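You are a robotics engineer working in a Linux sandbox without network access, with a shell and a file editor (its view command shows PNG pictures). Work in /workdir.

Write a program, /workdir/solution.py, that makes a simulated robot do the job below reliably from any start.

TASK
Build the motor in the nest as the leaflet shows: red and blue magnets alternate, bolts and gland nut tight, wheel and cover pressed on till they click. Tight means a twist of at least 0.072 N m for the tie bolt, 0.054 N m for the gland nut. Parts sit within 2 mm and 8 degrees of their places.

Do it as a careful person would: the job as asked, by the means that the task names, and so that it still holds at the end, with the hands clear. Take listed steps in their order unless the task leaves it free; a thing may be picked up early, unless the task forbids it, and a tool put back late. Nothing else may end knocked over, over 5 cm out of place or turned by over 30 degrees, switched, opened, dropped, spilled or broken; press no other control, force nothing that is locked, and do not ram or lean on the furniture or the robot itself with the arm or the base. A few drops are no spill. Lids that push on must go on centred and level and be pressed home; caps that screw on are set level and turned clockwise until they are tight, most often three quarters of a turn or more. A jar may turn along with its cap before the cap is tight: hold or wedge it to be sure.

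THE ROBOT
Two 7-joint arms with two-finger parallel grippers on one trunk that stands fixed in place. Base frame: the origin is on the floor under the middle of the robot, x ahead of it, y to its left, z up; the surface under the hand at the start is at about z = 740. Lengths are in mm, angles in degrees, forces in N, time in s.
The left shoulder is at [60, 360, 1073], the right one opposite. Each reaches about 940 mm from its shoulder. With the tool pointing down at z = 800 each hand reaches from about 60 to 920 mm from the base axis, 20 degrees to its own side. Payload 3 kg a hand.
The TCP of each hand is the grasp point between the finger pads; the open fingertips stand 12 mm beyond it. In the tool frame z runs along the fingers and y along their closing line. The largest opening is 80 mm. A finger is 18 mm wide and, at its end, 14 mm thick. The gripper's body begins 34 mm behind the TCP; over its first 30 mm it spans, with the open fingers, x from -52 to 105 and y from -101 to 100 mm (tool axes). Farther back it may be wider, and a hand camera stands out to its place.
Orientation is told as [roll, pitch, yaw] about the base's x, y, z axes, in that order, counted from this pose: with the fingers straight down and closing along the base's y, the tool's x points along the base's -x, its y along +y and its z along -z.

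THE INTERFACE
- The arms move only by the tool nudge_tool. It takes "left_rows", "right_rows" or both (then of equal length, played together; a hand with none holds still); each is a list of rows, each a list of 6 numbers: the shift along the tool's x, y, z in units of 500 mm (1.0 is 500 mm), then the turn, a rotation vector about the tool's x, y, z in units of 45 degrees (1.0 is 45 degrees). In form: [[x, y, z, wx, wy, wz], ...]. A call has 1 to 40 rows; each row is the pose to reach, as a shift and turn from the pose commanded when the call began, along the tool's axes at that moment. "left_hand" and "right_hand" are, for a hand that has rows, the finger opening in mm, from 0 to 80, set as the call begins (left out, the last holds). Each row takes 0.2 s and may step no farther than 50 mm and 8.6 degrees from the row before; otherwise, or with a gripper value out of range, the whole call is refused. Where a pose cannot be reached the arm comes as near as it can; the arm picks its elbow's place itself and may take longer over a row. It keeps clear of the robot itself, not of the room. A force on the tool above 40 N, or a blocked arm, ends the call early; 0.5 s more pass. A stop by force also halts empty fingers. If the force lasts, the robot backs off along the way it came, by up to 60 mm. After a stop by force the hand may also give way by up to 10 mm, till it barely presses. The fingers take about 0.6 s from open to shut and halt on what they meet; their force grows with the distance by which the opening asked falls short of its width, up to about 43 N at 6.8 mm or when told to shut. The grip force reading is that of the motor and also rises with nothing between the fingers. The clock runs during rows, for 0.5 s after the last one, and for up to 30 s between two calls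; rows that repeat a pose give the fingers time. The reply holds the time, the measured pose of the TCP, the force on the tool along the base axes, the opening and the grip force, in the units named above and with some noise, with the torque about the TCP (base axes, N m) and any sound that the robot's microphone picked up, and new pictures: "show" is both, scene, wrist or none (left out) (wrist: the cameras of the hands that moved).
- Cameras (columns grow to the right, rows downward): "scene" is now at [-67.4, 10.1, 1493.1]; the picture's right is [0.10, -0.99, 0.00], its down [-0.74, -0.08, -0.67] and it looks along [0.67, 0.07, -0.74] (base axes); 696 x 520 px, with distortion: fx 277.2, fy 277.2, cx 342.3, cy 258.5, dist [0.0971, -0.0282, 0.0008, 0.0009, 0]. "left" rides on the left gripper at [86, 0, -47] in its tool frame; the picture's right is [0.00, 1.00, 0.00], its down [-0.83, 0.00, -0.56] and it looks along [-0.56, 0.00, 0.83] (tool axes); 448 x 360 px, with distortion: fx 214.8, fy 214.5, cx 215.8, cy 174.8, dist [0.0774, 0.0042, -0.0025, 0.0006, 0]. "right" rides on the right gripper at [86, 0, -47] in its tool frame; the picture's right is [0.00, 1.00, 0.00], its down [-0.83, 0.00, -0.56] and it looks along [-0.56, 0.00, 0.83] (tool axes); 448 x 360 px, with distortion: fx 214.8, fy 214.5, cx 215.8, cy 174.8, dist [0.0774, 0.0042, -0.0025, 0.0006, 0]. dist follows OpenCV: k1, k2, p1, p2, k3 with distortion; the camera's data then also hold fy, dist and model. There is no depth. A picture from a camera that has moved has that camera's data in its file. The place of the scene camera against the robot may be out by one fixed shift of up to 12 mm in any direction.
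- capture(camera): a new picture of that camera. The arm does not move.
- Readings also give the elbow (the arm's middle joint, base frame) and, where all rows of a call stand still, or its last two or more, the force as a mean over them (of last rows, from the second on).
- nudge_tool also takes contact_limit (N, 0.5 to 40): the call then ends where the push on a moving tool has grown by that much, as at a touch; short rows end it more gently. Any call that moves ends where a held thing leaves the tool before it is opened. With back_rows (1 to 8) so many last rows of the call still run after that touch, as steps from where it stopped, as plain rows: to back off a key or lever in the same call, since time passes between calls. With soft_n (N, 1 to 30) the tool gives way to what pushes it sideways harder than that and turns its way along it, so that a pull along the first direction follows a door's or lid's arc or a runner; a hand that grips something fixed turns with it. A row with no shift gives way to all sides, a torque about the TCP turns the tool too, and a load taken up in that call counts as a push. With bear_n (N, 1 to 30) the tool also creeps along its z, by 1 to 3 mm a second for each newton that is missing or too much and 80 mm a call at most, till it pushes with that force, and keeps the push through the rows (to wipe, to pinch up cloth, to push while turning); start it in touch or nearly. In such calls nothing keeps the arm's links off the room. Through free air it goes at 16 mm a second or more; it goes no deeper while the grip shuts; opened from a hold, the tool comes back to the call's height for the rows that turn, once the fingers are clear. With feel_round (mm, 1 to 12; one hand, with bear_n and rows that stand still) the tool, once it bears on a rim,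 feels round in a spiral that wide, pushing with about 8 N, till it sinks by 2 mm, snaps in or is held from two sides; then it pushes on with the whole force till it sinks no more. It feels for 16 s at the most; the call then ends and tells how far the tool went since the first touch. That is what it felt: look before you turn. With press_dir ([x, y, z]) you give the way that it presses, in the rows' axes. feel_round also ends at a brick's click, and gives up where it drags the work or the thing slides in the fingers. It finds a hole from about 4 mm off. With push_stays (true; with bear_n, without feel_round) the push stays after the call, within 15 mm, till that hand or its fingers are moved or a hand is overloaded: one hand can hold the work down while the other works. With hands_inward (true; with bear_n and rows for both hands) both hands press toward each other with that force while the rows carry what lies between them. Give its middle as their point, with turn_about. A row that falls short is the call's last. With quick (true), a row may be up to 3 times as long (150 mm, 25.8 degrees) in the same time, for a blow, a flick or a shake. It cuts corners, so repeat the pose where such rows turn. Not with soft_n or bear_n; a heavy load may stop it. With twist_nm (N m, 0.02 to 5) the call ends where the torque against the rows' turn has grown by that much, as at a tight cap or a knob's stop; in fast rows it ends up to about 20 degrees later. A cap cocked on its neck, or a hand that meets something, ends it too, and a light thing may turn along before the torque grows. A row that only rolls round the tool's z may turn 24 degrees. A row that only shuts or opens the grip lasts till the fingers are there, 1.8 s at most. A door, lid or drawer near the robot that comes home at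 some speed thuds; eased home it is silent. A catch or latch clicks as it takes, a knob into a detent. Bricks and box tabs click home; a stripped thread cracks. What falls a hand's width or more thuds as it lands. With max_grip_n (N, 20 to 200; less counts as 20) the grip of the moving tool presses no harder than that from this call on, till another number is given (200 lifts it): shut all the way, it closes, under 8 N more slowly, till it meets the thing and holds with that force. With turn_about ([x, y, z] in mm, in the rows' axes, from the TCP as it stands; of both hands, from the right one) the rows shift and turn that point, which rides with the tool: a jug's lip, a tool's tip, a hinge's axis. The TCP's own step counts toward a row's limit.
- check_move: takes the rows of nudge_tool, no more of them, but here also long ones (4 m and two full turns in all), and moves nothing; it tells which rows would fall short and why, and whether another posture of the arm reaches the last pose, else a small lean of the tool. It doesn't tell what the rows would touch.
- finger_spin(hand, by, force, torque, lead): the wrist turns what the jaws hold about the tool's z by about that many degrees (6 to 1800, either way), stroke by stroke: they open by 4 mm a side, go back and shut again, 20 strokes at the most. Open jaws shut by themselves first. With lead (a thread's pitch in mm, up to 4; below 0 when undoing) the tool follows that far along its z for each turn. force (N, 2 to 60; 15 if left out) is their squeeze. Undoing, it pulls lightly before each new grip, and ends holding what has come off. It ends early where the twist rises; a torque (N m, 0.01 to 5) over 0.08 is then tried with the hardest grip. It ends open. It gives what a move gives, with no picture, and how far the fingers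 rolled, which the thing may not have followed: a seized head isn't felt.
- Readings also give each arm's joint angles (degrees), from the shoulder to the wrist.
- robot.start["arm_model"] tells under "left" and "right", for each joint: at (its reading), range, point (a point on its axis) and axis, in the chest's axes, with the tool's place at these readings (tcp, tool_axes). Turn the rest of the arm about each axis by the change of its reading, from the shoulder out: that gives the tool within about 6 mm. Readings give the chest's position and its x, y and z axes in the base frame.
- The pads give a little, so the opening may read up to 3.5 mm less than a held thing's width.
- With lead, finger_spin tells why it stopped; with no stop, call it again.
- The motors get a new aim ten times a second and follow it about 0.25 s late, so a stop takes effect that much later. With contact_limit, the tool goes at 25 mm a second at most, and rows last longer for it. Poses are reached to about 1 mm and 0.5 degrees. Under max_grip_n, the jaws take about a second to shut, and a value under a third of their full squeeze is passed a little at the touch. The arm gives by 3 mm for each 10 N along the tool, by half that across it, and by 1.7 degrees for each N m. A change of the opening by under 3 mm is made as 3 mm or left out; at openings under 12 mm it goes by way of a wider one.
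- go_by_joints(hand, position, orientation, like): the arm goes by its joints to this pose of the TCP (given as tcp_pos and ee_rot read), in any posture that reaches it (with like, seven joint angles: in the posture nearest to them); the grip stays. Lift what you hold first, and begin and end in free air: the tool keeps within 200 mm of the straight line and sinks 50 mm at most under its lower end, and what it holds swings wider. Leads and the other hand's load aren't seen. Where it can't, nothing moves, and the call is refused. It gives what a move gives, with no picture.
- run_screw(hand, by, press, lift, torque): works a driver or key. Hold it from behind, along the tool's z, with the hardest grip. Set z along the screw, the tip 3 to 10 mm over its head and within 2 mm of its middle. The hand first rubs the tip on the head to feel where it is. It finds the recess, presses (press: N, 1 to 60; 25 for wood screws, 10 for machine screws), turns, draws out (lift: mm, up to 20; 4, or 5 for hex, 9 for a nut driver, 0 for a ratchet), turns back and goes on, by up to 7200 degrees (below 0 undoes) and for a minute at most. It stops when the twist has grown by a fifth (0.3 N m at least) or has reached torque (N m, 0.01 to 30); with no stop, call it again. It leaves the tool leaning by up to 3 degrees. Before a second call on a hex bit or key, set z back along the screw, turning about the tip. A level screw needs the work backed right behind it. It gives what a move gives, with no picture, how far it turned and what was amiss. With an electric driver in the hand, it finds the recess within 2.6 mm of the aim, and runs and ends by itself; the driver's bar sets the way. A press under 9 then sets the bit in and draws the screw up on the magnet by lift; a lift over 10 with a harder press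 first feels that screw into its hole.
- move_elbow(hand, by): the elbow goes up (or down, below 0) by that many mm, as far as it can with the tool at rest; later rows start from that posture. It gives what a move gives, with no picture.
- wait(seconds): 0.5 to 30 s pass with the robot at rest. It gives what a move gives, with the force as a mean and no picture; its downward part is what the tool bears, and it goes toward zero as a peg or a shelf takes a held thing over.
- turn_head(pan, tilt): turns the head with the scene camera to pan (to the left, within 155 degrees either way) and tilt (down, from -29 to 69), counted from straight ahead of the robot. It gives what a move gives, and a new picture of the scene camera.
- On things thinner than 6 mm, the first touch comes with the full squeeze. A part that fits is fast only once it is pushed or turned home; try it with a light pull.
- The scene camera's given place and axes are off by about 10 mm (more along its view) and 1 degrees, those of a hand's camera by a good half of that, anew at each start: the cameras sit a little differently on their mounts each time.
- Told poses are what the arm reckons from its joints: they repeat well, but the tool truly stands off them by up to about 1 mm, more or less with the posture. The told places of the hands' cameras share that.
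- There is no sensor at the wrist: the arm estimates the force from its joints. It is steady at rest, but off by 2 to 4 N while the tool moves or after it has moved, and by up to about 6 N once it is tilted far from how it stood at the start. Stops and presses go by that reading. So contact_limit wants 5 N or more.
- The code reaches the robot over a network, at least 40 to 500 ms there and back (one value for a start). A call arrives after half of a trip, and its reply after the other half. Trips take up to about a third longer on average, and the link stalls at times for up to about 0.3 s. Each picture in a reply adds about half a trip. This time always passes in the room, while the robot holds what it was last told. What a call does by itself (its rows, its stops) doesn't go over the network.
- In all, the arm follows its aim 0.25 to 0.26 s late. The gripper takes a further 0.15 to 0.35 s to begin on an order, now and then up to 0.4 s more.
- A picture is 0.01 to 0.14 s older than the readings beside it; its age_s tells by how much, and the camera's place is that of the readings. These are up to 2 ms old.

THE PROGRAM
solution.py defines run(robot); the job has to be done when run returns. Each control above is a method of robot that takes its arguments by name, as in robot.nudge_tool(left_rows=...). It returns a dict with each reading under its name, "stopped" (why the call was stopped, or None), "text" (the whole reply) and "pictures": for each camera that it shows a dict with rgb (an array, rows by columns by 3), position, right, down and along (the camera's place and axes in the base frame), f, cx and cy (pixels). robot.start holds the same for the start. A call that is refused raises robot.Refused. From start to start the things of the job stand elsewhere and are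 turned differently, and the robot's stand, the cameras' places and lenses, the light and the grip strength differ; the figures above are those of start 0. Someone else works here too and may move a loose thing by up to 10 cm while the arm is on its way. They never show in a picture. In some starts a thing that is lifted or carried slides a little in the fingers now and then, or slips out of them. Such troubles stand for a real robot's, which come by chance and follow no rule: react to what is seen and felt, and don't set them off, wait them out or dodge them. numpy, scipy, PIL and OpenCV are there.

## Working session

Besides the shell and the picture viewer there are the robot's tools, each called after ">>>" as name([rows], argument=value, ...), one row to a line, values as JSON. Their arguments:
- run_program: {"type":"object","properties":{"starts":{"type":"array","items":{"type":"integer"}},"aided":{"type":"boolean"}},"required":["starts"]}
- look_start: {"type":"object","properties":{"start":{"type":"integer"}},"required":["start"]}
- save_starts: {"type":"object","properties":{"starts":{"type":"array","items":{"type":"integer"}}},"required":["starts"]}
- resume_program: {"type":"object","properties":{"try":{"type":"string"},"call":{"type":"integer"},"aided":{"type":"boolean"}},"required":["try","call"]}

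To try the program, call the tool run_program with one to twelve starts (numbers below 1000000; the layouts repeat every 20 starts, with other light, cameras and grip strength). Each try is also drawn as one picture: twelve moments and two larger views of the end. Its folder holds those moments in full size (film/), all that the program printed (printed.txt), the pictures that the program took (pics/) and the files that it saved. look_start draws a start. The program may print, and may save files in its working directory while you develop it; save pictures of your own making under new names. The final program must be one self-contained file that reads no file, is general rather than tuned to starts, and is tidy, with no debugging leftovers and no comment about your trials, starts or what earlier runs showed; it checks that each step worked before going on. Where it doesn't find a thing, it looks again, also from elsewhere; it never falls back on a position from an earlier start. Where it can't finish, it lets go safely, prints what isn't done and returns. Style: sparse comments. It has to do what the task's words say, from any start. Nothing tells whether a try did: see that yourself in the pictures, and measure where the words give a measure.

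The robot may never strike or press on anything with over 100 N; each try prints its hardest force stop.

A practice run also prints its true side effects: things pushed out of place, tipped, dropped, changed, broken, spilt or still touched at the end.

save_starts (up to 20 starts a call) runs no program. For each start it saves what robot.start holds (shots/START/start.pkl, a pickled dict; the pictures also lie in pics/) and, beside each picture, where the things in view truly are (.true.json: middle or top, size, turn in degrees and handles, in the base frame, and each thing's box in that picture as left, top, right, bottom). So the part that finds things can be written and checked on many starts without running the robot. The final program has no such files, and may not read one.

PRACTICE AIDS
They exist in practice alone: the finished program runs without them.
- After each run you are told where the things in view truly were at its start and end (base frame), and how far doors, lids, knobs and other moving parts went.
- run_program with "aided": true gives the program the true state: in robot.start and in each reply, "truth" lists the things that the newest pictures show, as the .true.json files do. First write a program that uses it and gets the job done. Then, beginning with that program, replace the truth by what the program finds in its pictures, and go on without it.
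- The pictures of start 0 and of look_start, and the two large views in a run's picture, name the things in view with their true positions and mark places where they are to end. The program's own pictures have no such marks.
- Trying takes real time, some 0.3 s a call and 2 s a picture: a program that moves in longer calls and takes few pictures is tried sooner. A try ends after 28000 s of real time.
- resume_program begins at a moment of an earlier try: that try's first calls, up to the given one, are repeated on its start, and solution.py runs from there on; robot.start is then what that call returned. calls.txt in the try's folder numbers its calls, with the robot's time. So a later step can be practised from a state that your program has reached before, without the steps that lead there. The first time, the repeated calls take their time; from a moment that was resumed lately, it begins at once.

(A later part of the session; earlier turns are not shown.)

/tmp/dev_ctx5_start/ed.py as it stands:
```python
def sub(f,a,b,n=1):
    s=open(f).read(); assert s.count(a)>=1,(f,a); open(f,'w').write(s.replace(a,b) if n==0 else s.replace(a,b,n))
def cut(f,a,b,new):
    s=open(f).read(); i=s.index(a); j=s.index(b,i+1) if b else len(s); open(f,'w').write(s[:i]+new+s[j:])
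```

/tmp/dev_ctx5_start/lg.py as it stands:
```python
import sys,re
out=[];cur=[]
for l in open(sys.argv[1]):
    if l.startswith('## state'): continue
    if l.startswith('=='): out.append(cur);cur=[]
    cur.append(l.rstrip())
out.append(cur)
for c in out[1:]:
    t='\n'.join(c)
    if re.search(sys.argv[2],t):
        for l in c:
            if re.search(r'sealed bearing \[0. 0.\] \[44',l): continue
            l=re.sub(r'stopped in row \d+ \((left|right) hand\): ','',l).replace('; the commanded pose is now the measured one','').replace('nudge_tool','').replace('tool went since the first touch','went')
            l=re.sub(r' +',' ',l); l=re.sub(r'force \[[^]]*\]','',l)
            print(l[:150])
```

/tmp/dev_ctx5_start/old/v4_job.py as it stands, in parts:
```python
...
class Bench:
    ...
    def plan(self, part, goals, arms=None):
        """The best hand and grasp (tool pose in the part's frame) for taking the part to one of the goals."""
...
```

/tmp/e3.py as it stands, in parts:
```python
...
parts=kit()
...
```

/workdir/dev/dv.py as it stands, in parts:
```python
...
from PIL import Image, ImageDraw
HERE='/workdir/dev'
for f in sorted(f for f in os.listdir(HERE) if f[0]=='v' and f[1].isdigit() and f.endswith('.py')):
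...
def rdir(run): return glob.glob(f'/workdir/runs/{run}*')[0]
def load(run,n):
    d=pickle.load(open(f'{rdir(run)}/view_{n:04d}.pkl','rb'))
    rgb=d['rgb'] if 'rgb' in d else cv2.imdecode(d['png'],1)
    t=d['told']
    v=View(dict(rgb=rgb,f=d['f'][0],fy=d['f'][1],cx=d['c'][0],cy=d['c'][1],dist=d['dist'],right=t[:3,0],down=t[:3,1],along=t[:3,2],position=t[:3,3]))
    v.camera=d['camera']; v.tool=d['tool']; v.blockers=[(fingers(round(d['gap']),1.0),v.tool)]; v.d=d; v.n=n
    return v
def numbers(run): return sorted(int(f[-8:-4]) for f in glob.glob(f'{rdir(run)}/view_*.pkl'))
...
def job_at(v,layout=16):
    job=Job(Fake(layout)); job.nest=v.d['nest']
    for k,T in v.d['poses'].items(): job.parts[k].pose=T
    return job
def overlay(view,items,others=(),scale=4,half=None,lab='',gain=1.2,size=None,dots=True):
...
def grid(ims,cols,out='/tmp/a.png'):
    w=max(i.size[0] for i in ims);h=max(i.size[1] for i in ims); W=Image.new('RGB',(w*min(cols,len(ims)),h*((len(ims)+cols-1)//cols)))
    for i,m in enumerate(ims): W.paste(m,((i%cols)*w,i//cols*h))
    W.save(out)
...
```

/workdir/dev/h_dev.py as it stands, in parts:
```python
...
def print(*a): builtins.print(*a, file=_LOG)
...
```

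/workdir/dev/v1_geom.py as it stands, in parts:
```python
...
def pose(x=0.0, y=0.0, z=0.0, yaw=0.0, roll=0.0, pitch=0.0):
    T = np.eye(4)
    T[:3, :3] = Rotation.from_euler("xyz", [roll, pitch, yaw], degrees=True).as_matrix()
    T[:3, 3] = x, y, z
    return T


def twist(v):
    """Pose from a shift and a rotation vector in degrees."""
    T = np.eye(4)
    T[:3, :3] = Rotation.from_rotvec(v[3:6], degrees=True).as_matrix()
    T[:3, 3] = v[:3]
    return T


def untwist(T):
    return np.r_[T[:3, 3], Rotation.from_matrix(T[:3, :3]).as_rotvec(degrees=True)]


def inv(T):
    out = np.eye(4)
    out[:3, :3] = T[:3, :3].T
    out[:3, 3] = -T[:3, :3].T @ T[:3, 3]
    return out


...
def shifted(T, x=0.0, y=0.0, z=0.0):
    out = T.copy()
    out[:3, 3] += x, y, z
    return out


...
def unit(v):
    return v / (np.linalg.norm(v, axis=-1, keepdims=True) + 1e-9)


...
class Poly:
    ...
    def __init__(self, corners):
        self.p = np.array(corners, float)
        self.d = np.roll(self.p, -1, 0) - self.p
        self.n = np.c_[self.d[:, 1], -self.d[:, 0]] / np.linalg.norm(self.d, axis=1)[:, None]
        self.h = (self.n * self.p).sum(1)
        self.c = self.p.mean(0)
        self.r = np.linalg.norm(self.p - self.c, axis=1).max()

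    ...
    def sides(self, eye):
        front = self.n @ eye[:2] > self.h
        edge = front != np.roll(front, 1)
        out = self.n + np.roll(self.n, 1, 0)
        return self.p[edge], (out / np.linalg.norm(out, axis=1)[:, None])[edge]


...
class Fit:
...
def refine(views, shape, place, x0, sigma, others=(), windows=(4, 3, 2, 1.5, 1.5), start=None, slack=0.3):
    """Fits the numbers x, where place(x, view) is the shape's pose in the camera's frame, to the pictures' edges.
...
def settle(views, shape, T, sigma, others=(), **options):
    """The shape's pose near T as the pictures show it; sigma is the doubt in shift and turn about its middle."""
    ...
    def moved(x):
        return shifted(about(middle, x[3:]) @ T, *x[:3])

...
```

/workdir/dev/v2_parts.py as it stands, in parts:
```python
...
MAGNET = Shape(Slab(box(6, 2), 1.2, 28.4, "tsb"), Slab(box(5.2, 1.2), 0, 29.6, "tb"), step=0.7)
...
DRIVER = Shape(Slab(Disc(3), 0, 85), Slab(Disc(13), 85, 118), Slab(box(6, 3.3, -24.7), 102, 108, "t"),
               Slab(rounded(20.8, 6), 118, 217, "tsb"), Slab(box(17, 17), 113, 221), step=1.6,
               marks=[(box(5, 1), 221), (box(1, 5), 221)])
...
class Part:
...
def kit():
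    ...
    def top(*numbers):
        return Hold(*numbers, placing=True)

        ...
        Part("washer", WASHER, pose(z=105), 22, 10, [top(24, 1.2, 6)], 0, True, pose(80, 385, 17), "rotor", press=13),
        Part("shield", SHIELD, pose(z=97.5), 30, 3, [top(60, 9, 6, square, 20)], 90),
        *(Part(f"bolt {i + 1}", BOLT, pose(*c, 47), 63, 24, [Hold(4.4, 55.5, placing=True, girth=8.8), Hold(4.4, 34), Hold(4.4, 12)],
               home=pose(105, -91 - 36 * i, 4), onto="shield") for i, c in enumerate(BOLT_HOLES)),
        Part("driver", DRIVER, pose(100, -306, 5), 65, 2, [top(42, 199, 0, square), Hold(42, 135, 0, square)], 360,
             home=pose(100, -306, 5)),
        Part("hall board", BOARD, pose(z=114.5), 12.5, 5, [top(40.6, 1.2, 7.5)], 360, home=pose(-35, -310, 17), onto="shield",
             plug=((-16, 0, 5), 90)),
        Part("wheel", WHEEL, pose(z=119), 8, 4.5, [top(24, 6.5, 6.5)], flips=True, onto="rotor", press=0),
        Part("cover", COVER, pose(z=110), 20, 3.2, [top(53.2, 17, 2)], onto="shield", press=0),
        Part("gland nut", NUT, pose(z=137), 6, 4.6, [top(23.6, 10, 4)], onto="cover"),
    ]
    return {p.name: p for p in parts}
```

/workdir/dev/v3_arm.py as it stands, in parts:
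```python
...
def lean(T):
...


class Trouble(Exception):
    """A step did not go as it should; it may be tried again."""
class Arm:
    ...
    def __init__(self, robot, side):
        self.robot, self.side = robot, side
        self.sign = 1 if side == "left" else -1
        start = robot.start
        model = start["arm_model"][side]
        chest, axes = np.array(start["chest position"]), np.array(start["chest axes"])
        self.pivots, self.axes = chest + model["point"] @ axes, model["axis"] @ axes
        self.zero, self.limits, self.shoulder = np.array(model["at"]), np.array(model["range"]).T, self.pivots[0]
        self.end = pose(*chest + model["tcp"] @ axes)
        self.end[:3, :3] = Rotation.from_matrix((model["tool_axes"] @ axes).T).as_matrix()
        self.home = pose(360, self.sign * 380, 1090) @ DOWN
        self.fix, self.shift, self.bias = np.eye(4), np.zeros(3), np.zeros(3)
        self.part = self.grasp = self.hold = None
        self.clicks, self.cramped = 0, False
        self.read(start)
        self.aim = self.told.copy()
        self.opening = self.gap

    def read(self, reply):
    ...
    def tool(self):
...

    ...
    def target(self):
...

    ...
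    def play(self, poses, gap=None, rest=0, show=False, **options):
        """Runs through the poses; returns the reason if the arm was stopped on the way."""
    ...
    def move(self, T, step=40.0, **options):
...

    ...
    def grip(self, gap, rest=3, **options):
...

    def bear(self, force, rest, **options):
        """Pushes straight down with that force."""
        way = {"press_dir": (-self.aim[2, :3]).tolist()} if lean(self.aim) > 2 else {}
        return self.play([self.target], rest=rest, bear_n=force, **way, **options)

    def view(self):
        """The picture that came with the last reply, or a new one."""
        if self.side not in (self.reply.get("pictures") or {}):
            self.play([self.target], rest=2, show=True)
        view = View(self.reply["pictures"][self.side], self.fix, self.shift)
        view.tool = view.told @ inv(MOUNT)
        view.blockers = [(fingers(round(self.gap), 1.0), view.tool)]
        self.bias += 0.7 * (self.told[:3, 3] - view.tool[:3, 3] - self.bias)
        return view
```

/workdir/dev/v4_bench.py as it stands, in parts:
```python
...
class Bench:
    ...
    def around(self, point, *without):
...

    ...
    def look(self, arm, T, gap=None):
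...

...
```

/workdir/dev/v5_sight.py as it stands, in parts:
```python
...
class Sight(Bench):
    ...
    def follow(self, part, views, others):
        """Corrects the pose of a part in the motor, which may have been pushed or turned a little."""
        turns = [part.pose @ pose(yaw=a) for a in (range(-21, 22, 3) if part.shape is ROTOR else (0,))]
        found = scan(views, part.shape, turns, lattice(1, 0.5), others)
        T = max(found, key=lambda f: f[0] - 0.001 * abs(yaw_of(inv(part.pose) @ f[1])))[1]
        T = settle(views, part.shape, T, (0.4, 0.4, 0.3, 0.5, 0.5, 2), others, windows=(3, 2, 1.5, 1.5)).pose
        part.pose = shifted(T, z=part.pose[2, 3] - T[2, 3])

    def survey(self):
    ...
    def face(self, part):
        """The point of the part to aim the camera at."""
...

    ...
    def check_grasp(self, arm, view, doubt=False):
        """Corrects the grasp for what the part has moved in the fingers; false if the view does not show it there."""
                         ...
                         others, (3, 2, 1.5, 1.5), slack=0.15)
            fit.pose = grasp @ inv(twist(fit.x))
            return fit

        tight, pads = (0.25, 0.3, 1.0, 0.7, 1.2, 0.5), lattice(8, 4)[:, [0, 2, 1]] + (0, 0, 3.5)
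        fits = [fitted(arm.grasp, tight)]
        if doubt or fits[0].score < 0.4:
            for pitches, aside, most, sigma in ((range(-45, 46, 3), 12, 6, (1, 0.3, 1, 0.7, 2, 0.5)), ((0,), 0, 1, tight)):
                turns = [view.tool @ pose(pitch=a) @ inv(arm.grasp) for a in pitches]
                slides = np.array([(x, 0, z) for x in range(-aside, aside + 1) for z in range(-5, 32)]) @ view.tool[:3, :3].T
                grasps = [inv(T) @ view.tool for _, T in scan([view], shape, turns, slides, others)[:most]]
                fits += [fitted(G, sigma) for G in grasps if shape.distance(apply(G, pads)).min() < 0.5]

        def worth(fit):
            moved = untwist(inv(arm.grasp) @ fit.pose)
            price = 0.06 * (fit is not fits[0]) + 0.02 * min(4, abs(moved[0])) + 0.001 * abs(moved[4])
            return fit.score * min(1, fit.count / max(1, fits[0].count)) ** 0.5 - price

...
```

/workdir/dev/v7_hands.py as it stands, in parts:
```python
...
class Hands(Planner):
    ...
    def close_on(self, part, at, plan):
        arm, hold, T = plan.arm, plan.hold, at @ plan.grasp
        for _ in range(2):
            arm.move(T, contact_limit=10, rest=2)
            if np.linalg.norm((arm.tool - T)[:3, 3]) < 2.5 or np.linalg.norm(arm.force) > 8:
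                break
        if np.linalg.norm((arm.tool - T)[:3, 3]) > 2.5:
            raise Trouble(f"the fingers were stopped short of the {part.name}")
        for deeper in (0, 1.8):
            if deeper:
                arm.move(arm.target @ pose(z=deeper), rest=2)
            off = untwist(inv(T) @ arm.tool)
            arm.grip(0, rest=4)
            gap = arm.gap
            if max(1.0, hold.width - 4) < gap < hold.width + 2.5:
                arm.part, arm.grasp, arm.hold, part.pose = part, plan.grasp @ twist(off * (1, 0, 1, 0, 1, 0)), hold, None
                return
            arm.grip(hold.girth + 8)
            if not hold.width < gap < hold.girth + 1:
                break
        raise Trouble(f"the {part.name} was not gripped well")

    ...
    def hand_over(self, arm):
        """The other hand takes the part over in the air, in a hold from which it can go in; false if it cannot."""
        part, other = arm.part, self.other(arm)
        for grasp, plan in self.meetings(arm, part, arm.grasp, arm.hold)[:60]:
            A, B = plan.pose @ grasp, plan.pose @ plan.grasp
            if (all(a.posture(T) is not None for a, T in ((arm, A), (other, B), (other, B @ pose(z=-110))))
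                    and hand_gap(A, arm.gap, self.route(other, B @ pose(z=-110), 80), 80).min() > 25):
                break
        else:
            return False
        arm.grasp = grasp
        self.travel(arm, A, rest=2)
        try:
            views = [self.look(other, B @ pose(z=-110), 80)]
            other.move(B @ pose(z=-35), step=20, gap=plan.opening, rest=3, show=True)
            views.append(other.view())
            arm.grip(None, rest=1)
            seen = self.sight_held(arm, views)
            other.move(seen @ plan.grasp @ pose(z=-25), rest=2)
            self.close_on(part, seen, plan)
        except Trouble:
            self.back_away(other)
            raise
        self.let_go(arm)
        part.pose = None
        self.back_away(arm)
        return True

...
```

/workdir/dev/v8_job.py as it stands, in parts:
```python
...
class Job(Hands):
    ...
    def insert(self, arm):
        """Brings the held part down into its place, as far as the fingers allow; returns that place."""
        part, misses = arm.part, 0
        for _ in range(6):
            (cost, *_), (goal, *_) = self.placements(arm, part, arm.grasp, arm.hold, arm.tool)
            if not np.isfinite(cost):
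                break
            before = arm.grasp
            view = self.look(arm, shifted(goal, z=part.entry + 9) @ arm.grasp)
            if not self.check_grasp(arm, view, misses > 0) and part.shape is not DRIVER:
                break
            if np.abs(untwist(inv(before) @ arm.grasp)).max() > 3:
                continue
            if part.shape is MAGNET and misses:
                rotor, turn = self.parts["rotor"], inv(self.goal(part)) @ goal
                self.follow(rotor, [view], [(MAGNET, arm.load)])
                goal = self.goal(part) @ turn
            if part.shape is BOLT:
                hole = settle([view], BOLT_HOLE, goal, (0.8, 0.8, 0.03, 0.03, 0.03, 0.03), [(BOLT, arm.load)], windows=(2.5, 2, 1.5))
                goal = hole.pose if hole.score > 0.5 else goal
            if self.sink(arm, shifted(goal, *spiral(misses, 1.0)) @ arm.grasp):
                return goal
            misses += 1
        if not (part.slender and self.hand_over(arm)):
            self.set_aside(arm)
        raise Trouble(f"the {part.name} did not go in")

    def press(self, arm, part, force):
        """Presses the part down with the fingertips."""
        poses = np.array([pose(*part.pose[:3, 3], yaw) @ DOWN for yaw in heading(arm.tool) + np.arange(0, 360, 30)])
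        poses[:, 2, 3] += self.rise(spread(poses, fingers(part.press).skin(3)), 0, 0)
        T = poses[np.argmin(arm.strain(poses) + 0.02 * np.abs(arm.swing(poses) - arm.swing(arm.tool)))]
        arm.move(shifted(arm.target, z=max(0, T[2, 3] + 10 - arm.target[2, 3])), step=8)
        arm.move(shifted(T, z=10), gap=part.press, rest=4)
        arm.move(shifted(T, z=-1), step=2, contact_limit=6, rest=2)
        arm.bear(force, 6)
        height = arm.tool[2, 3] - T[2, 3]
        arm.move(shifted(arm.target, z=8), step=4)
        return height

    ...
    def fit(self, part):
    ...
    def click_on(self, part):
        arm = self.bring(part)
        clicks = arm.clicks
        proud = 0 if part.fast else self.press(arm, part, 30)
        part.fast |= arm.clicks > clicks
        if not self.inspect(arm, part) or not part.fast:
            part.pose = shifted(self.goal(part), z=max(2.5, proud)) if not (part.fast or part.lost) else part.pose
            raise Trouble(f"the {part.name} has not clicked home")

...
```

```bash
cd /workdir/dev; cat > /tmp/e.py <<'EOF'
import sys; sys.path.insert(0,'/workdir/dev')
from ed import *
sub('v3_arm.py','''        """Pushes straight down with that force."""
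        way = {"press_dir": (-self.aim[2, :3]).tolist()} if lean(self.aim) > 2 else {}
        return self.play([self.target], rest=rest, bear_n=force, **way, **options)
''','''        """Pushes straight down with that force, then eases off."""
        way = {"press_dir": (-self.aim[2, :3]).tolist()} if lean(self.aim) > 2 else {}
        self.play([self.target], rest=rest, bear_n=force, **way, **options)
        self.play([self.target], rest=4, bear_n=3, **way)
''')
sub('v1_geom.py','self.n = np.c_[self.d[:, 1], -self.d[:, 0]] / np.linalg.norm(self.d, axis=1)[:, None]','self.n = unit(np.c_[self.d[:, 1], -self.d[:, 0]])')
sub('v1_geom.py','return self.p[edge], (out / np.linalg.norm(out, axis=1)[:, None])[edge]','return self.p[edge], unit(out)[edge]')
EOF
python3 /tmp/e.py; python3 lg.py ../runs/033_start315/log.txt 'ASIDE' | cut -c1-170; python3 lg.py ../runs/033_start312/log.txt 'magnet 3' | cut -c1-170;  python3 lg.py ../runs/033_start317/log.txt 'click_on wheel' | cut -c1-170; grep -h "base (" ../runs/033_start30[01]/log.txt | sed 's/ *inspect //; s/\[.*TRUE/ TRUE/' | cut -c1-130
```

```text
== click_on cover t=1084
 confirm v340 True 0.71 [ 0.3 -0.24 0.18 0.04 0.02 0. ] (186.3,-198.9,0.3 y0.0 t0.2) TRUE[186, -198, 16] z0..32 y-78 t0
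 confirm v341 True 0.52 [ 0.38 -0.48 0.19 -0.34 0.08 -0.03] (185.6,-198.4,0.5 y0.0 t0.4) TRUE[186, -198, 16] z0..32 y-78 t0
 confirm v341 True 0.56 [-0.31 -0.02 0.61 -0.23 -0.29 -0. ] (186.0,-198.9,0.9 y0.0 t0.5) TRUE[186, -198, 16] z0..32 y-78 t0
 gripped right (0.1,0.4,19.4 y80.0 t174.9) lean 5 cost 15 gap 52.8 j [ 13. 65. -0. 61. -6. 55. -63.]
 [346 ] row 2 (right): touch
 ASIDE (-149.3,-79.7,0.8 y9.9 t0.2)
 confirm v348 True 0.69 [-0.41 -0.06 0.2 -0.05 0.08 -0. ] (-149.7,-79.0,0.3 y10.0 t0.1) TRUE[-149, -78, 16] z0..32 y-68 t0
 confirm v349 True 0.53 [-0.51 0.02 0.25 -0.27 0.47 0.01] (-149.4,-79.1,0.5 y10.0 t0.6) TRUE[-149, -78, 16] z0..32 y-68 t0
 confirm v349 True 0.6 [ 0.15 -0.15 0.37 0.1 0.19 -0.01] (-149.6,-79.2,0.6 y10.0 t0.3) TRUE[-149, -78, 16] z0..32 y-68 t0
 gripped right (-0.1,-0.0,19.1 y30.0 t179.9) lean 0 cost 2 gap 52.5 j [ 34. 28. 1. 135. 0. 17. -6.]
 in hand v353 0.48 0 [ 0.08 0.12 -0.22 0.18 -0.64 -0. ] load (-0.4,0.9,139.7 y-0.1 t0.3) TRUE[-1, 2, 156] z139..172 y-78 t1
 [355 ] row 3 (right): touch
 lowered to 1.5 (-0.7,0.9,111.5 y-0.6 t0.3) 
 sunk [-0.3 0.5 1.5]
 [357 ] heard: snap
 inspect v361 True 0.69 [ 0.04 0.4 0.93 0.36 -0.28 0. ] | rival 0.69 (-0.4,0.9,111.0 y-0.4 t0.4) TRUE[0, 1, 126] z110..143 y-78 t0 | base (-0.3,0.5,97
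== screw_on gland nut t=1149
 confirm v362 True 0.81 [-0.08 0.12 -0.18 0.07 0.03 0.01] (163.2,-7.4,-0.3 y0.0 t0.3) TRUE[163, -7, 8] z0..16 y-159 t0
 confirm v363 True 0.81 [ 0.03 0.05 -0.11 -0.11 -0.29 -0.04] (163.2,-7.4,-0.4 y-0.0 t0.4) TRUE[163, -7, 8] z0..16 y-159 t0
 confirm v363 True 0.78 [ 0. 0.07 -0.14 -0.04 -0.29 -0.03] (163.2,-7.4,-0.4 y-0.0 t0.4) TRUE[163, -7, 8] z0..16 y-159 t0
 gripped right (0.6,0.2,14.3 y20.0 t175.0) lean 5 cost 18 gap 22.8 j [28. 74. -3. 47. 3. 54. 5.]
 ASIDE (-150.1,-79.3,-1.1 y9.9 t0.2)
 confirm v371 True 0.83 [ 0.19 -0.28 -0.12 0.1 -0.04 -0. ] (-150.1,-79.3,-0.1 y10.0 t0.1) TRUE[-150, -78, 8] z0..16 y-149 t0
 confirm v372 True 0.85 [-0.19 -0.14 -0.16 0.11 -0.16 -0.01] (-150.2,-79.4,-0.3 y10.0 t0.3) TRUE[-150, -78, 8] z0..16 y-149 t0
 confirm v372 True 0.83 [-0.05 0.05 -0.33 0.2 -0.32 -0.01] (-150.1,-79.2,-0.5 y10.0 t0.5) TRUE[-150, -78, 8] z0..16 y-149 t0
 gripped right (-0.3,-0.2,14.2 y30.0 t180.0) lean 1 cost 2 gap 22.4 j [ 31. 29. 2. 136. -5. 15. -2.]
 in hand v376 0.71 0 [ 0.02 0.12 -0.28 -0.03 -0.66 -0. ] load (-0.3,1.6,151.6 y0.3 t0.4) TRUE[0, 2, 160] z152..168 y-159 t1
 [378 ] row 2 (right): touch
 lowered to 3.6 (-0.2,0.6,140.6 y-0.2 t0.2) 
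 sunk [0.3 0.1 3.6]
 [379 finger_spin] fingers rolled: 1020.0 | strokes: 7
 [380 finger_spin] fingers rolled: 42.0 | strokes: 2 | stopped: the twist at the wrist rose to the torque asked for
 inspect v382 True 0.9 [ 0.22 0.17 -0.92 0.07 0.04 0. ] | rival 0.9 (-0.3,0.7,136.0 y0.0 t0.0) TRUE[0, 1, 145] z137..153 y-155 t0 | base (-0.3,0.8,110
== fit magnet 3 t=404
 confirm v133 True 0.65 [ 0.25 0.44 0.03 -0.03 0.01 0.15] (-49.8,-187.6,4.0 y0.1 t0.0) TRUE[-50, -188, 19] z4..33 y-90 t0
 redness -0.82
 confirm v136 True 0.71 [-0.05 -0.2 0.01 -0. -0.03 0.3 ] (-49.8,-187.8,4.0 y0.4 t0.0) TRUE[-50, -188, 19] z4..33 y-90 t0
 confirm v137 True 0.7 [-0.28 0.16 -0.04 -0.02 -0.03 -0.44] (-50.1,-187.6,4.0 y0.0 t0.1) TRUE[-50, -188, 19] z4..33 y-90 t0
 confirm v137 True 0.68 [-0.25 -0.01 -0.15 -0.03 -0.01 0.05] (-50.0,-187.8,3.9 y0.5 t0.1) TRUE[-50, -188, 19] z4..33 y-90 t0
 gripped left (0.0,-0.5,27.3 y-90.0 t179.9) lean 0 cost 5 gap 11.5 j [ 14. 54. 32. 93. -37. 44. -28.]
 in hand v141 0.68 SLID [ 0.04 0. 0.07 -0.07 0.33 0.02] load (10.6,-0.4,96.4 y85.4 t27.2) TRUE[12, -1, 114] z100..129 y-5 t0
 in hand v143 0.56 0 [ 0.01 0.09 -0. -0.19 0.23 -0. ] load (11.9,-0.7,98.1 y-94.0 t0.1) TRUE[19, -1, 115] z101..129 y176 t27
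 [145 ] row 1 (left): touch
 lowered to 13.6 (12.4,-0.9,84.8 y-94.1 t0.5) 
 [147 ] the left went: [2.3, -1.4, -1.5]
 MISSED [ 1.9 -2.2 32.6]
 in hand v149 0.51 0 [-0.03 0.08 -0.23 -0.14 -0.24 -0.02] load (10.2,-1.6,94.8 y-93.3 t0.3) TRUE[17, -2, 112] z99..125 y177 t35
 [151 ] row 1 (left): touch
 [152 ] row 1 (left): touch
 [153 ] row 1 (left): touch
 lowered to 11.4 (11.0,-0.9,82.9 y-93.2 t0.1) 
 [155 ] the left went: [0.1, 2.4, -1.8]
 MISSED [ 0.4 3.1 32.1]
 in hand v157 0.54 0 [ 0.01 -0.07 0.35 0.16 0.19 0. ] load (11.5,1.0,93.8 y-95.0 t0.3) TRUE[17, 0, 113] z102..125 y175 t48
 [159 ] row 1 (left): touch
 [160 ] row 1 (left): touch
 [161 ] row 2 (left): touch
 lowered to 7.9 (11.6,1.6,78.9 y-77.7 t0.1) 
 [163 ] the left went: [1.9, 0.8, -2.1]
 sunk [ 4. 0.8 17.2]
 redness 0.02
 redness 0.01
 inspect v167 False TRUE[-5, 10, 74] z59..88 y-67 t0 | base (-0.2,-0.1,12.0 y22.7 t0.0)
the magnet 3 does not sit in its place
 redness -0.0
 redness 0.02
 recognise v174 415 0.67 (108.6,4.3,3.6 y29.3 t89.9) TRUE[116, -8, 2] z0..4 y29 t90
 FOUND magnet 3 (108.6,4.3,3.6 y29.3 t89.9) TRUE[116, -8, 2] z0..4 y29 t90
 confirm v178 True 0.7 [ 0.26 0.14 0.01 -0.04 -0.03 0.45] (108.8,4.4,3.6 y29.8 t89.9) TRUE[116, -8, 2] z0..4 y29 t90
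 redness -0.89
 confirm v180 True 0.73 [ 0.09 -0.55 -0.05 0. -0.02 -0.44] (108.9,3.9,3.6 y29.3 t89.9) TRUE[116, -8, 2] z0..4 y29 t90
 confirm v181 True 0.93 [-0.07 0.12 -0.26 0.34 0.22 -0.11] (107.9,6.0,3.4 y29.2 t90.3) TRUE[116, -8, 2] z0..4 y29 t90
 confirm v181 True 0.68 [ 0.54 -0.91 -1.3 0.13 0.07 -0.06] (108.5,5.0,2.3 y29.3 t90.0) TRUE[116, -8, 2] z0..4 y29 t90
 gripped left (0.0,9.8,26.8 y-90.0 t90.0) lean 0 cost 29 gap 10.7 j [ 22. 59. 1. 74. -1. 47. -38.]
 HANDED False
 ASIDE (-63.0,146.5,1.5 y60.2 t87.6)
 confirm v189 True 0.66 [ 0.3 -0.11 0.03 0.05 0.03 1.02] (-36.5,130.7,3.2 y61.0 t92.4) TRUE[-50, 139, 2] z0..4 y148 t90
 confirm v190 True 0.49 [ 0.46 -0.05 0.1 -0.02 -0. -0.94] (-38.2,132.5,3.3 y60.1 t92.4) TRUE[-50, 139, 2] z0..4 y148 t90
 confirm v190 True 0.46 [-0.51 0.27 -0.28 0.15 0.38 -0.58] (-37.1,131.9,2.9 y60.5 t92.0) TRUE[-50, 139, 2] z0..4 y148 t90
 gripped left (-0.0,-11.1,30.0 y-90.0 t90.1) lean 2 cost 29 gap 10.7 j [ 18. 30. -4. 134. 9. 14. -23.]
 held v195 0.79 [ 0.91 0.26 -0.33 1.8 -0.45 0.16] leans 45.0 45.0 (-219.8,-107.2,67.8 y-0.0 t47.0) TRUE[-221, -119, 78] z67..90 y-90 t133
 gripped right (0.0,0.4,26.8 y90.0 t179.8) lean 47 cost 30 gap 11.5 j [ 141. -57. -110. 152. 27. -15. -106.]
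 HANDED (-219.7,-107.0,68.0 y0.1 t47.3)
 in hand v208 0.53 0 [-0.03 -0.02 -0.6 0.03 0.03 0. ] load (9.7,5.4,100.1 y-67.5 t0.4) TRUE[9, 5, 114] z100..129 y-158 t180
 lowered to -0.3 (10.2,4.4,74.1 y-67.1 t0.0) 
 sunk [-0.5 -0. 15.1]
 redness -0.86
 redness 0.0
 inspect v213 True TRUE[10, 4, 74] z59..88 y-157 t180 | base (-0.4,0.3,12.0 y22.2 t0.2)
== click_on wheel t=986
 confirm v313 False 0.06 [ 0.08 0.12 -0.01 -0.01 0. 0. ] (-116.9,-248.5,0.0 y0.0 t0.0)
the wheel is not where it was
 recognise v322 588 0.58 (-110.5,-184.5,0.1 y0.0 t0.1) TRUE[-110, -185, 5] z0..11 y-120 t0
 FOUND wheel (-110.5,-184.5,0.1 y0.0 t0.1) TRUE[-110, -185, 5] z0..11 y-120 t0
 confirm v328 True 0.71 [ 0.15 0.19 -0.11 -0.03 0.02 -0. ] (-110.3,-185.4,0.0 y0.0 t0.0) TRUE[-110, -185, 5] z0..11 y-120 t0
 confirm v329 True 0.61 [ 0.04 -0. 0.08 -0.13 -0.11 -0. ] (-109.2,-185.4,0.1 y0.0 t0.2) TRUE[-110, -185, 5] z0..11 y-120 t0
 confirm v329 True 0.63 [ 0.25 0.31 0.63 -0.14 -0.26 -0.02] (-110.0,-185.1,0.6 y-0.0 t0.3) TRUE[-110, -185, 5] z0..11 y-120 t0
 gripped left (0.2,-0.2,12.4 y-45.0 t180.0) lean 0 cost 3 gap 22.4 j [ 45. 39. -4. 114. 5. 26. -7.]
 in hand v333 0.59 0 [-0.02 0.1 -0.52 -0.02 -0.09 0. ] load (0.1,-0.1,136.9 y29.3 t0.1) TRUE[0, 0, 142] z136..147 y-91 t0
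 [335 ] row 2 (left): touch
 lowered to 5.1 (0.8,-0.3,126.4 y29.3 t0.0) 
 sunk [-0. -0.4 1.7]
 [342 ] heard: snap
 pressed -5.7
the left arm was stopped on its way (fell short)
 inspect v349 True 0.68 [-1.33 0.44 1.15 0.78 -0.58 0.02] | rival 0.69 (-0.4,0.7,120.4 y-0.7 t2.1) TRUE[-1, 0, 124] z119..130 y-90 t0 | base (-0.2,-1.
v110 True TRUE[0, 11, 74] z59..88 y-91 t0 | base (0.0,-0.2,12.0 y0.0 t0.1)
v122 True TRUE[0, -12, 74] z59..88 y-89 t0 | base (0.5,-0.2,12.0 y0.3 t0.2)
v134 True TRUE[12, 0, 74] z59..88 y2 t0 | base (0.4,-0.5,12.0 y1.6 t0.2)
v151 True TRUE[-12, -1, 74] z59..88 y1 t0 | base (-0.1,-0.4,12.0 y0.1 t0.2)
v169 True 0.74  TRUE[0, -1, 93] z89..97 y-165 t0 | base (-0.1,-0.4,12.0 y-2.9 t0.2)
v197 True 0.82  TRUE[0, -1, 101] z97..105 y-109 t0 | base (-0.1,-0.4,12.0 y3.1 t0.3)
v213 True 0.79  TRUE[0, -1, 106] z105..107 y-133 t0 | base (-0.2,-0.5,12.0 y3.1 t0.3)
v235 True 0.8  TRUE[24, 23, 82] z47..117 y-167 t0 | base (-0.0,0.4,97.5 y90.6 t0.1)
v246 True 0.76  TRUE[-23, 23, 82] z47..117 y-105 t0 | base (0.2,-0.3,97.5 y90.7 t0.3)
v257 True 0.78  TRUE[-23, -24, 82] z47..117 y-17 t0 | base (0.5,-0.4,97.5 y90.9 t0.2)
v268 True 0.69  TRUE[24, -24, 82] z47..117 y-43 t0 | base (0.6,-0.4,97.5 y90.7 t0.2)
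v311 True 0.63  TRUE[0, 0, 118] z114..122 y-90 t0 | base (0.0,0.1,97.5 y89.7 t0.2)
v337 True 0.76  TRUE[0, 0, 124] z119..130 y17 t0 | base (-1.2,-1.5,12.0 y3.1 t0.3)
v350 True 0.63  TRUE[0, 0, 126] z110..143 y-156 t0 | base (0.2,-0.1,97.5 y89.7 t0.2)
v361 True 0.87  TRUE[0, 0, 145] z137..153 y43 t0 | base (0.1,-0.6,110.0 y29.7 t0.4)
v110 True TRUE[0, 11, 74] z59..88 y-92 t0 | base (0.3,0.3,12.0 y-0.3 t0.1)
v128 True TRUE[1, -13, 74] z59..88 y-88 t0 | base (0.3,-0.5,12.0 y1.0 t0.3)
v146 True TRUE[12, -1, 74] z59..88 y2 t0 | base (0.6,-0.7,12.0 y2.3 t0.1)
v162 True TRUE[-11, -2, 74] z59..88 y3 t0 | base (0.3,-0.8,12.0 y2.9 t0.2)
v179 True 0.62  TRUE[0, -2, 93] z89..97 y-117 t0 | base (0.5,-0.7,12.0 y-0.1 t0.4)
v206 True 0.73  TRUE[0, -2, 101] z97..105 y-118 t0 | base (0.1,-0.6,12.0 y-0.1 t0.4)
v222 True 0.69  TRUE[1, -1, 106] z105..107 y-121 t0 | base (-0.4,-0.5,12.0 y-0.2 t0.4)
v244 True 0.73  TRUE[24, 22, 82] z47..117 y-135 t0 | base (0.4,0.0,97.5 y90.3 t0.2)
v258 True 0.72  TRUE[-23, 22, 82] z47..117 y-164 t0 | base (-0.1,0.0,97.5 y90.4 t0.1)
v269 True 0.75  TRUE[-23, -25, 82] z47..117 y-74 t0 | base (-0.0,0.0,97.5 y90.5 t0.2)
v280 True 0.67  TRUE[24, -25, 82] z47..117 y-92 t0 | base (0.0,-0.1,97.5 y90.6 t0.2)
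v385 True 0.74  TRUE[0, -1, 118] z114..122 y-89 t0 | base (-0.3,0.1,97.5 y89.6 t0.2)
v403 True 0.69  TRUE[0, -1, 124] z119..130 y-11 t0 | base (-1.4,-1.5,12.0 y-0.2 t0.4)
v421 True 0.7  TRUE[0, -1, 126] z110..143 y105 t0 | base (-0.3,0.2,97.5 y89.8 t0.2)
v434 True 0.86  TRUE[-1, -1, 145] z137..153 y71 t0 | base (-0.4,-0.3,110.0 y-45.4 t0.3)
```

```bash
cd /workdir/dev; cat > /tmp/g1.py <<'EOF'
exec(open('/workdir/dev/dv.py').read())
run='033_start312'; ims=[]
for n in (141,143,208):
    v=load(run,n); job=job_at(v,12); arm=job.arms[v.d['side']=='right']; arm.part=job.parts[v.d['part']]; arm.grasp=g0=v.d['grasp']; arm.told=v.tool; arm.bias=np.zeros(3)
    ok=job.check_grasp(arm,v); best,rest=job.verdict
    f0=refine([v], MAGNET, lambda x, _: inv(v.camera) @ v.tool @ twist(x) @ inv(g0), np.zeros(6), (0.25, 0.3, 1.0, 0.7, 1.2, 0.5), job.around(v.tool[:3,3]), (3, 2, 1.5, 1.5), slack=0.15)
    print(n,ok,'f0',round(f0.score,2),f0.count,f0.x,[(round(f.score,2),f.count,untwist(inv(g0)@f.pose).round(1)) for f in rest])
    ims+=[overlay(v,[(MAGNET,v.tool@inv(g0))],size=330,half=40,dots=False),overlay(v,[(MAGNET,v.tool@inv(g0))],size=330,half=40),overlay(v,[(MAGNET,v.tool@inv(best.pose))],size=330,half=40)]
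grid(ims[:6],3)
EOF
OMP_NUM_THREADS=1 python3 /tmp/g1.py
```

```text
141 True f0 0.2 37 [ 0.   -0.    0.13  0.   -0.04 -0.  ] [(0.64, 37, array([ 13. ,  -0. ,   0.3,   0. , -24.7,  -0. ])), (0.68, 37, array([ 13. ,   0. ,   0.9,   0.1, -27.3,  -0. ])), (0.58, 37, array([ 10.8,   0. ,  -0. ,  -0. , -21.6,   0. ])), (0.36, 37, array([ 12. ,  -0. ,  -1.8,   0. , -14.9,  -0. ])), (0.41, 37, array([  9.9,  -0. ,  -0.7,   0. , -17.9,  -0. ])), (0.36, 37, array([  6.3,   0. ,  -0.7,   0. , -12. ,  -0. ])), (0.49, 37, array([ 0. , -0. ,  1.3,  0.1, -0.1, -0. ]))]
143 True f0 0.56 82 [ 0.01  0.09 -0.   -0.19  0.23 -0.  ] []
208 True f0 0.53 46 [-0.03 -0.02 -0.6   0.03  0.03  0.  ] []
```

View /tmp/a.png

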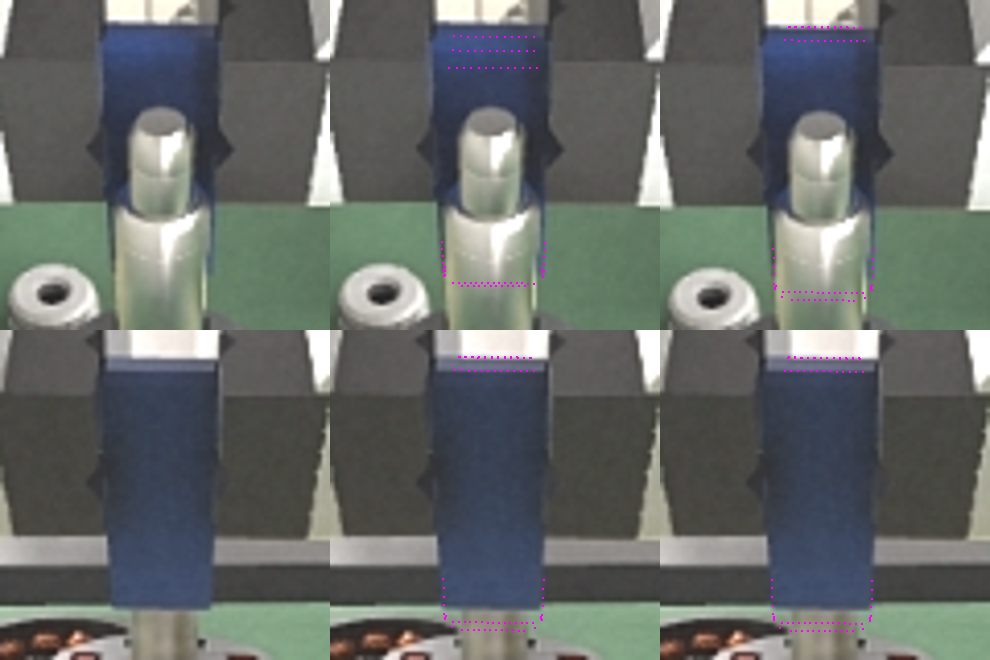

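```bash
cd /workdir/runs; for d in 029_* 033_*; do awk -v d=$d '/^==/{step=$2" "$3} /in hand/{ if ($0 ~ /SLID/ || $0 !~ / t[012]$/) print d, step, $0}' $d/log.txt; done | grep TRUE | sed 's/\[[^]]*\] load//; s/  */ /g' | cut -c1-170; echo; grep -h "slipped" 0[123]*/log.txt | sort | uniq -c | sort -rn | head -30
```

```text
029_start262 click_on wheel in hand v354 0.73 SLID (0.1,1.7,135.5 y16.3 t1.2) TRUE[0, 3, 140] z134..145 y-30 t1
029_start264 fit magnet in hand v137 0.51 SLID (13.4,-2.6,96.6 y-89.8 t0.3) TRUE[14, -3, 113] z98..128 y-179 t2
029_start264 fit bolt in hand v249 0.51 0 (23.9,25.8,119.3 y44.5 t0.7) TRUE[23, 27, 155] z120..190 y-46 t3
029_start266 fit hall in hand v321 0.45 SLID (-1.5,-0.8,135.9 y-0.8 t1.8) TRUE[-2, 0, 140] z135..145 y-85 t3
029_start268 fit washer in hand v201 0.71 0 (1.9,-0.1,136.0 y-31.6 t0.7) TRUE[2, 0, 138] z136..139 y-122 t3
029_start271 fit rotor in hand v97 0.68 SLID (-12.4,7.9,57.3 y1.1 t9.7) TRUE[-5, 5, 116] z55..176 y94 t10
029_start271 fit rotor in hand v103 0.61 SLID (-15.7,6.9,59.2 y-1.0 t8.9) TRUE[-9, 5, 117] z56..177 y103 t10
029_start36 fit washer in hand v211 0.56 0 (0.8,-0.8,134.7 y-44.5 t0.1) TRUE[0, 0, 137] z135..138 y-135 t5
033_start304 click_on cover in hand v381 0.48 SLID (1.9,-0.5,139.4 y-0.9 t7.0) TRUE[1, 0, 155] z138..171 y-140 t1
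033_start304 click_on cover in hand v382 0.5 0 (0.2,0.2,139.0 y-105.8 t0.6) TRUE[0, 0, 154] z134..175 y115 t7
033_start305 screw_on gland in hand v401 0.63 SLID (0.4,0.3,150.1 y60.2 t0.8) TRUE[1, 0, 158] z150..166 y105 t0
033_start312 fit magnet in hand v141 0.68 SLID (10.6,-0.4,96.4 y85.4 t27.2) TRUE[12, -1, 114] z100..129 y-5 t0
033_start312 fit magnet in hand v143 0.56 0 (11.9,-0.7,98.1 y-94.0 t0.1) TRUE[19, -1, 115] z101..129 y176 t27
033_start312 fit magnet in hand v149 0.51 0 (10.2,-1.6,94.8 y-93.3 t0.3) TRUE[17, -2, 112] z99..125 y177 t35
033_start312 fit magnet in hand v157 0.54 0 (11.5,1.0,93.8 y-95.0 t0.3) TRUE[17, 0, 113] z102..125 y175 t48
033_start312 fit magnet in hand v208 0.53 0 (9.7,5.4,100.1 y-67.5 t0.4) TRUE[9, 5, 114] z100..129 y-158 t180
033_start313 fit stator in hand v211 0.73 SLID (-1.5,0.6,132.1 y-0.3 t0.2) TRUE[-3, 1, 158] z132..184 y-90 t0
033_start313 fit rear in hand v223 0.71 SLID (0.5,-0.6,137.9 y-24.1 t0.4) TRUE[1, -1, 142] z138..146 y-114 t1
033_start318 fit shield in hand v263 0.62 SLID (0.9,0.5,129.8 y1.1 t0.6) TRUE[0, 0, 141] z129..153 y-179 t1
033_start319 fit stator in hand v176 0.68 SLID (0.2,0.1,129.9 y-0.3 t0.3) TRUE[-2, -1, 157] z130..183 y-90 t0

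      1 the wheel slipped out of the right hand
      1 the shield slipped out of the left hand
      1 the rear bearing slipped out of the left hand
      1 the magnet 4 slipped out of the right hand
      1 the magnet 4 slipped out of the left hand
      1 the magnet 3 slipped out of the left hand
      1 the front bearing slipped out of the left hand
      1 the flange slipped out of the left hand
      1 the cover slipped out of the right hand
```

```bash
cd /workdir/dev; cat > /tmp/e.py <<'EOF'
import sys; sys.path.insert(0,'/workdir/dev')
from ed import *
cut('v3_arm.py','    def bear(self','    def view(self','''    def bear(self, force, rest, **options):
        """Pushes straight down with that force, then eases off. What is over 30 N is added only if no click has come."""
        way, clicks = {"press_dir": (-self.aim[2, :3]).tolist()} if lean(self.aim) > 2 else {}, self.clicks
        self.play([self.target], rest=rest, bear_n=min(force, 30), **way, **options)
        if force > 30 and self.clicks == clicks:
            self.play([shifted(self.target, z=(30 - force) / 3)], rest=2)
        self.play([self.target], rest=4, bear_n=3, **way)

''')
sub('v3_arm.py','self.part = self.grasp = self.hold = None','self.part = self.grasp = self.taken = self.hold = None')
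sub('v2_parts.py','[top(24, 6.5, 6.5)]','[top(24, 6.5, 7.7)]')
sub('v7_hands.py','''                arm.part, arm.grasp, arm.hold, part.pose = part, plan.grasp @ twist(off * (1, 0, 1, 0, 1, 0)), hold, None
''','''                arm.part, arm.hold, part.pose = part, hold, None
                arm.grasp = arm.taken = plan.grasp @ twist(off * (1, 0, 1, 0, 1, 0))
''')
sub('v7_hands.py','        arm.grasp = grasp\n','        arm.grasp = arm.taken = grasp\n')
sub('v5_sight.py','turns = [view.tool @ pose(pitch=a) @ inv(arm.grasp) for a in pitches]','turns = [view.tool @ pose(pitch=a) @ inv(arm.taken) for a in pitches]')
sub('v5_sight.py','''            moved = untwist(inv(arm.grasp) @ fit.pose)
            price = 0.06 * (fit is not fits[0]) + 0.02 * min(4, abs(moved[0])) + 0.001 * abs(moved[4])
''','''            moved = np.abs(untwist(inv(arm.taken) @ fit.pose))
            price = 0.06 * (fit is not fits[0]) + 0.02 * min(5, moved[0]) + min(0.012 * moved[4], 0.08 + 0.002 * moved[4])
''')
sub('v5_sight.py','''        T = settle(views, part.shape, T, (0.4, 0.4, 0.3, 0.5, 0.5, 2), others, windows=(3, 2, 1.5, 1.5)).pose
        part.pose = shifted(T, z=part.pose[2, 3] - T[2, 3])
''','''        fit = settle(views, part.shape, T, (0.4, 0.4, 0.3, 0.5, 0.5, 2), others, windows=(3, 2, 1.5, 1.5))
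        if fit.score > 0.3 and fit.count > 60:
            part.pose = shifted(fit.pose, z=part.pose[2, 3] - fit.pose[2, 3])
''')
sub('v8_job.py','''        part, misses = arm.part, 0
        for _ in range(6):
''','''        part, misses = arm.part, 0
        for attempt in range(6):
''')
sub('v8_job.py','''            view = self.look(arm, shifted(goal, z=part.entry + 9) @ arm.grasp)
            if not self.check_grasp(arm, view, misses > 0) and part.shape is not DRIVER:''','''            view = self.look(arm, shifted(goal, z=part.entry + (38 if part.shape is MAGNET else 9)) @ arm.grasp)
            if not self.check_grasp(arm, view, attempt > 0) and part.shape is not DRIVER:''')
sub('v8_job.py','''        arm.move(shifted(arm.target, z=max(0, T[2, 3] + 10 - arm.target[2, 3])), step=8)
        arm.move(shifted(T, z=10), gap=part.press, rest=4)
''','''        arm.move(shifted(arm.target, z=max(0, T[2, 3] + 10 - arm.target[2, 3])), step=8, rest=2)
        arm.move(shifted(T, z=10), gap=part.press, rest=4)
        if arm.gap > part.press + 4:
            arm.grip(arm.gap + 10)
            raise Trouble(f"the fingers did not shut over the {part.name}")
''')
sub('v8_job.py','self.press(arm, part, 30)','self.press(arm, part, 35)')
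EOF
python3 /tmp/e.py; cat > /tmp/g2.py <<'EOF'
exec(open('/workdir/dev/dv.py').read())
import re
for run in ('033_start300','033_start304','033_start312'):
  L=open(rdir(run)+'/log.txt').read().splitlines(); step=None; ns=numbers(run)
  for l in L:
    if l.startswith('=='): step=' '.join(l.split()[2:-1])
    m=re.match(r' +inspect v(\d+)',l)
    if m and step:
        k=max(i for i,n in enumerate(ns) if n<=int(m[1])); vs=[load(run,n) for n in ns[k-1:k+1]]; job=job_at(vs[-1],12); part=job.parts[step]
        if not part.onto or part.pose is None: continue
        b=job.parts[part.onto]; f=settle(vs,b.shape,b.pose,(0.4, 0.4, 0.3, 0.5, 0.5, 2),job.around(job.face(part),b),windows=(3,2,1.5,1.5)); print(step,round(f.score,2),f.count,end=' | ')
  print()
for run,n in (('033_start312',141),('033_start304',381),('029_start271',97),('033_start305',401),('029_start262',354),('029_start264',137)):
    v=load(run,n); job=job_at(v,12); arm=job.arms[v.d['side']=='right']; arm.part=job.parts[v.d['part']]; arm.taken=arm.grasp=g0=v.d['grasp']; arm.told=v.tool; arm.bias=np.zeros(3)
    ok=job.check_grasp(arm,v); best,rest=job.verdict; print(run,n,ok,round(best.score,2),untwist(inv(g0)@arm.grasp))
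EOF
OMP_NUM_THREADS=1 python3 /tmp/g2.py
```

```text
magnet 1 0.7 685 | magnet 2 0.63 682 | magnet 3 0.65 680 | magnet 4 0.7 688 | balance ring 0.72 361 | rear bearing 0.71 139 | washer 0.77 140 | bolt 1 0.79 947 | bolt 2 0.67 918 | bolt 3 0.65 890 | bolt 4 0.72 834 | hall board 0.57 736 | wheel 0.0 0 | cover 0.65 217 | gland nut 0.62 329 | 
magnet 1 0.58 681 | magnet 2 0.57 684 | magnet 3 0.52 680 | magnet 4 0.55 684 | balance ring 0.65 354 | rear bearing 0.57 155 | washer 0.61 148 | bolt 1 0.62 936 | bolt 2 0.7 912 | bolt 3 0.67 889 | bolt 4 0.65 863 | hall board 0.63 745 | wheel 0.0 0 | cover 0.61 228 | gland nut 0.62 328 | 
magnet 1 0.71 682 | magnet 2 0.69 680 | magnet 3 0.74 683 | magnet 3 0.63 678 | magnet 4 0.6 689 | balance ring 0.72 347 | rear bearing 0.76 171 | washer 0.78 173 | bolt 1 0.73 909 | bolt 2 0.79 925 | bolt 3 0.72 889 | bolt 4 0.7 842 | hall board 0.71 744 | wheel 0.0 0 | 
033_start312 141 True 0.49 [ 0.01 -0.    1.3   0.06 -0.14 -0.02]
033_start304 381 True 0.34 [0. 0. 0. 0. 0. 0.]
029_start271 97 True 0.44 [0. 0. 0. 0. 0. 0.]
033_start305 401 True 0.63 [ 0.06  0.1  -2.35 -0.    0.39 -0.  ]
029_start262 354 True 0.67 [0. 0. 0. 0. 0. 0.]
029_start264 137 True 0.51 [-0.    0.24 -1.09 -0.6   0.12  0.04]
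```

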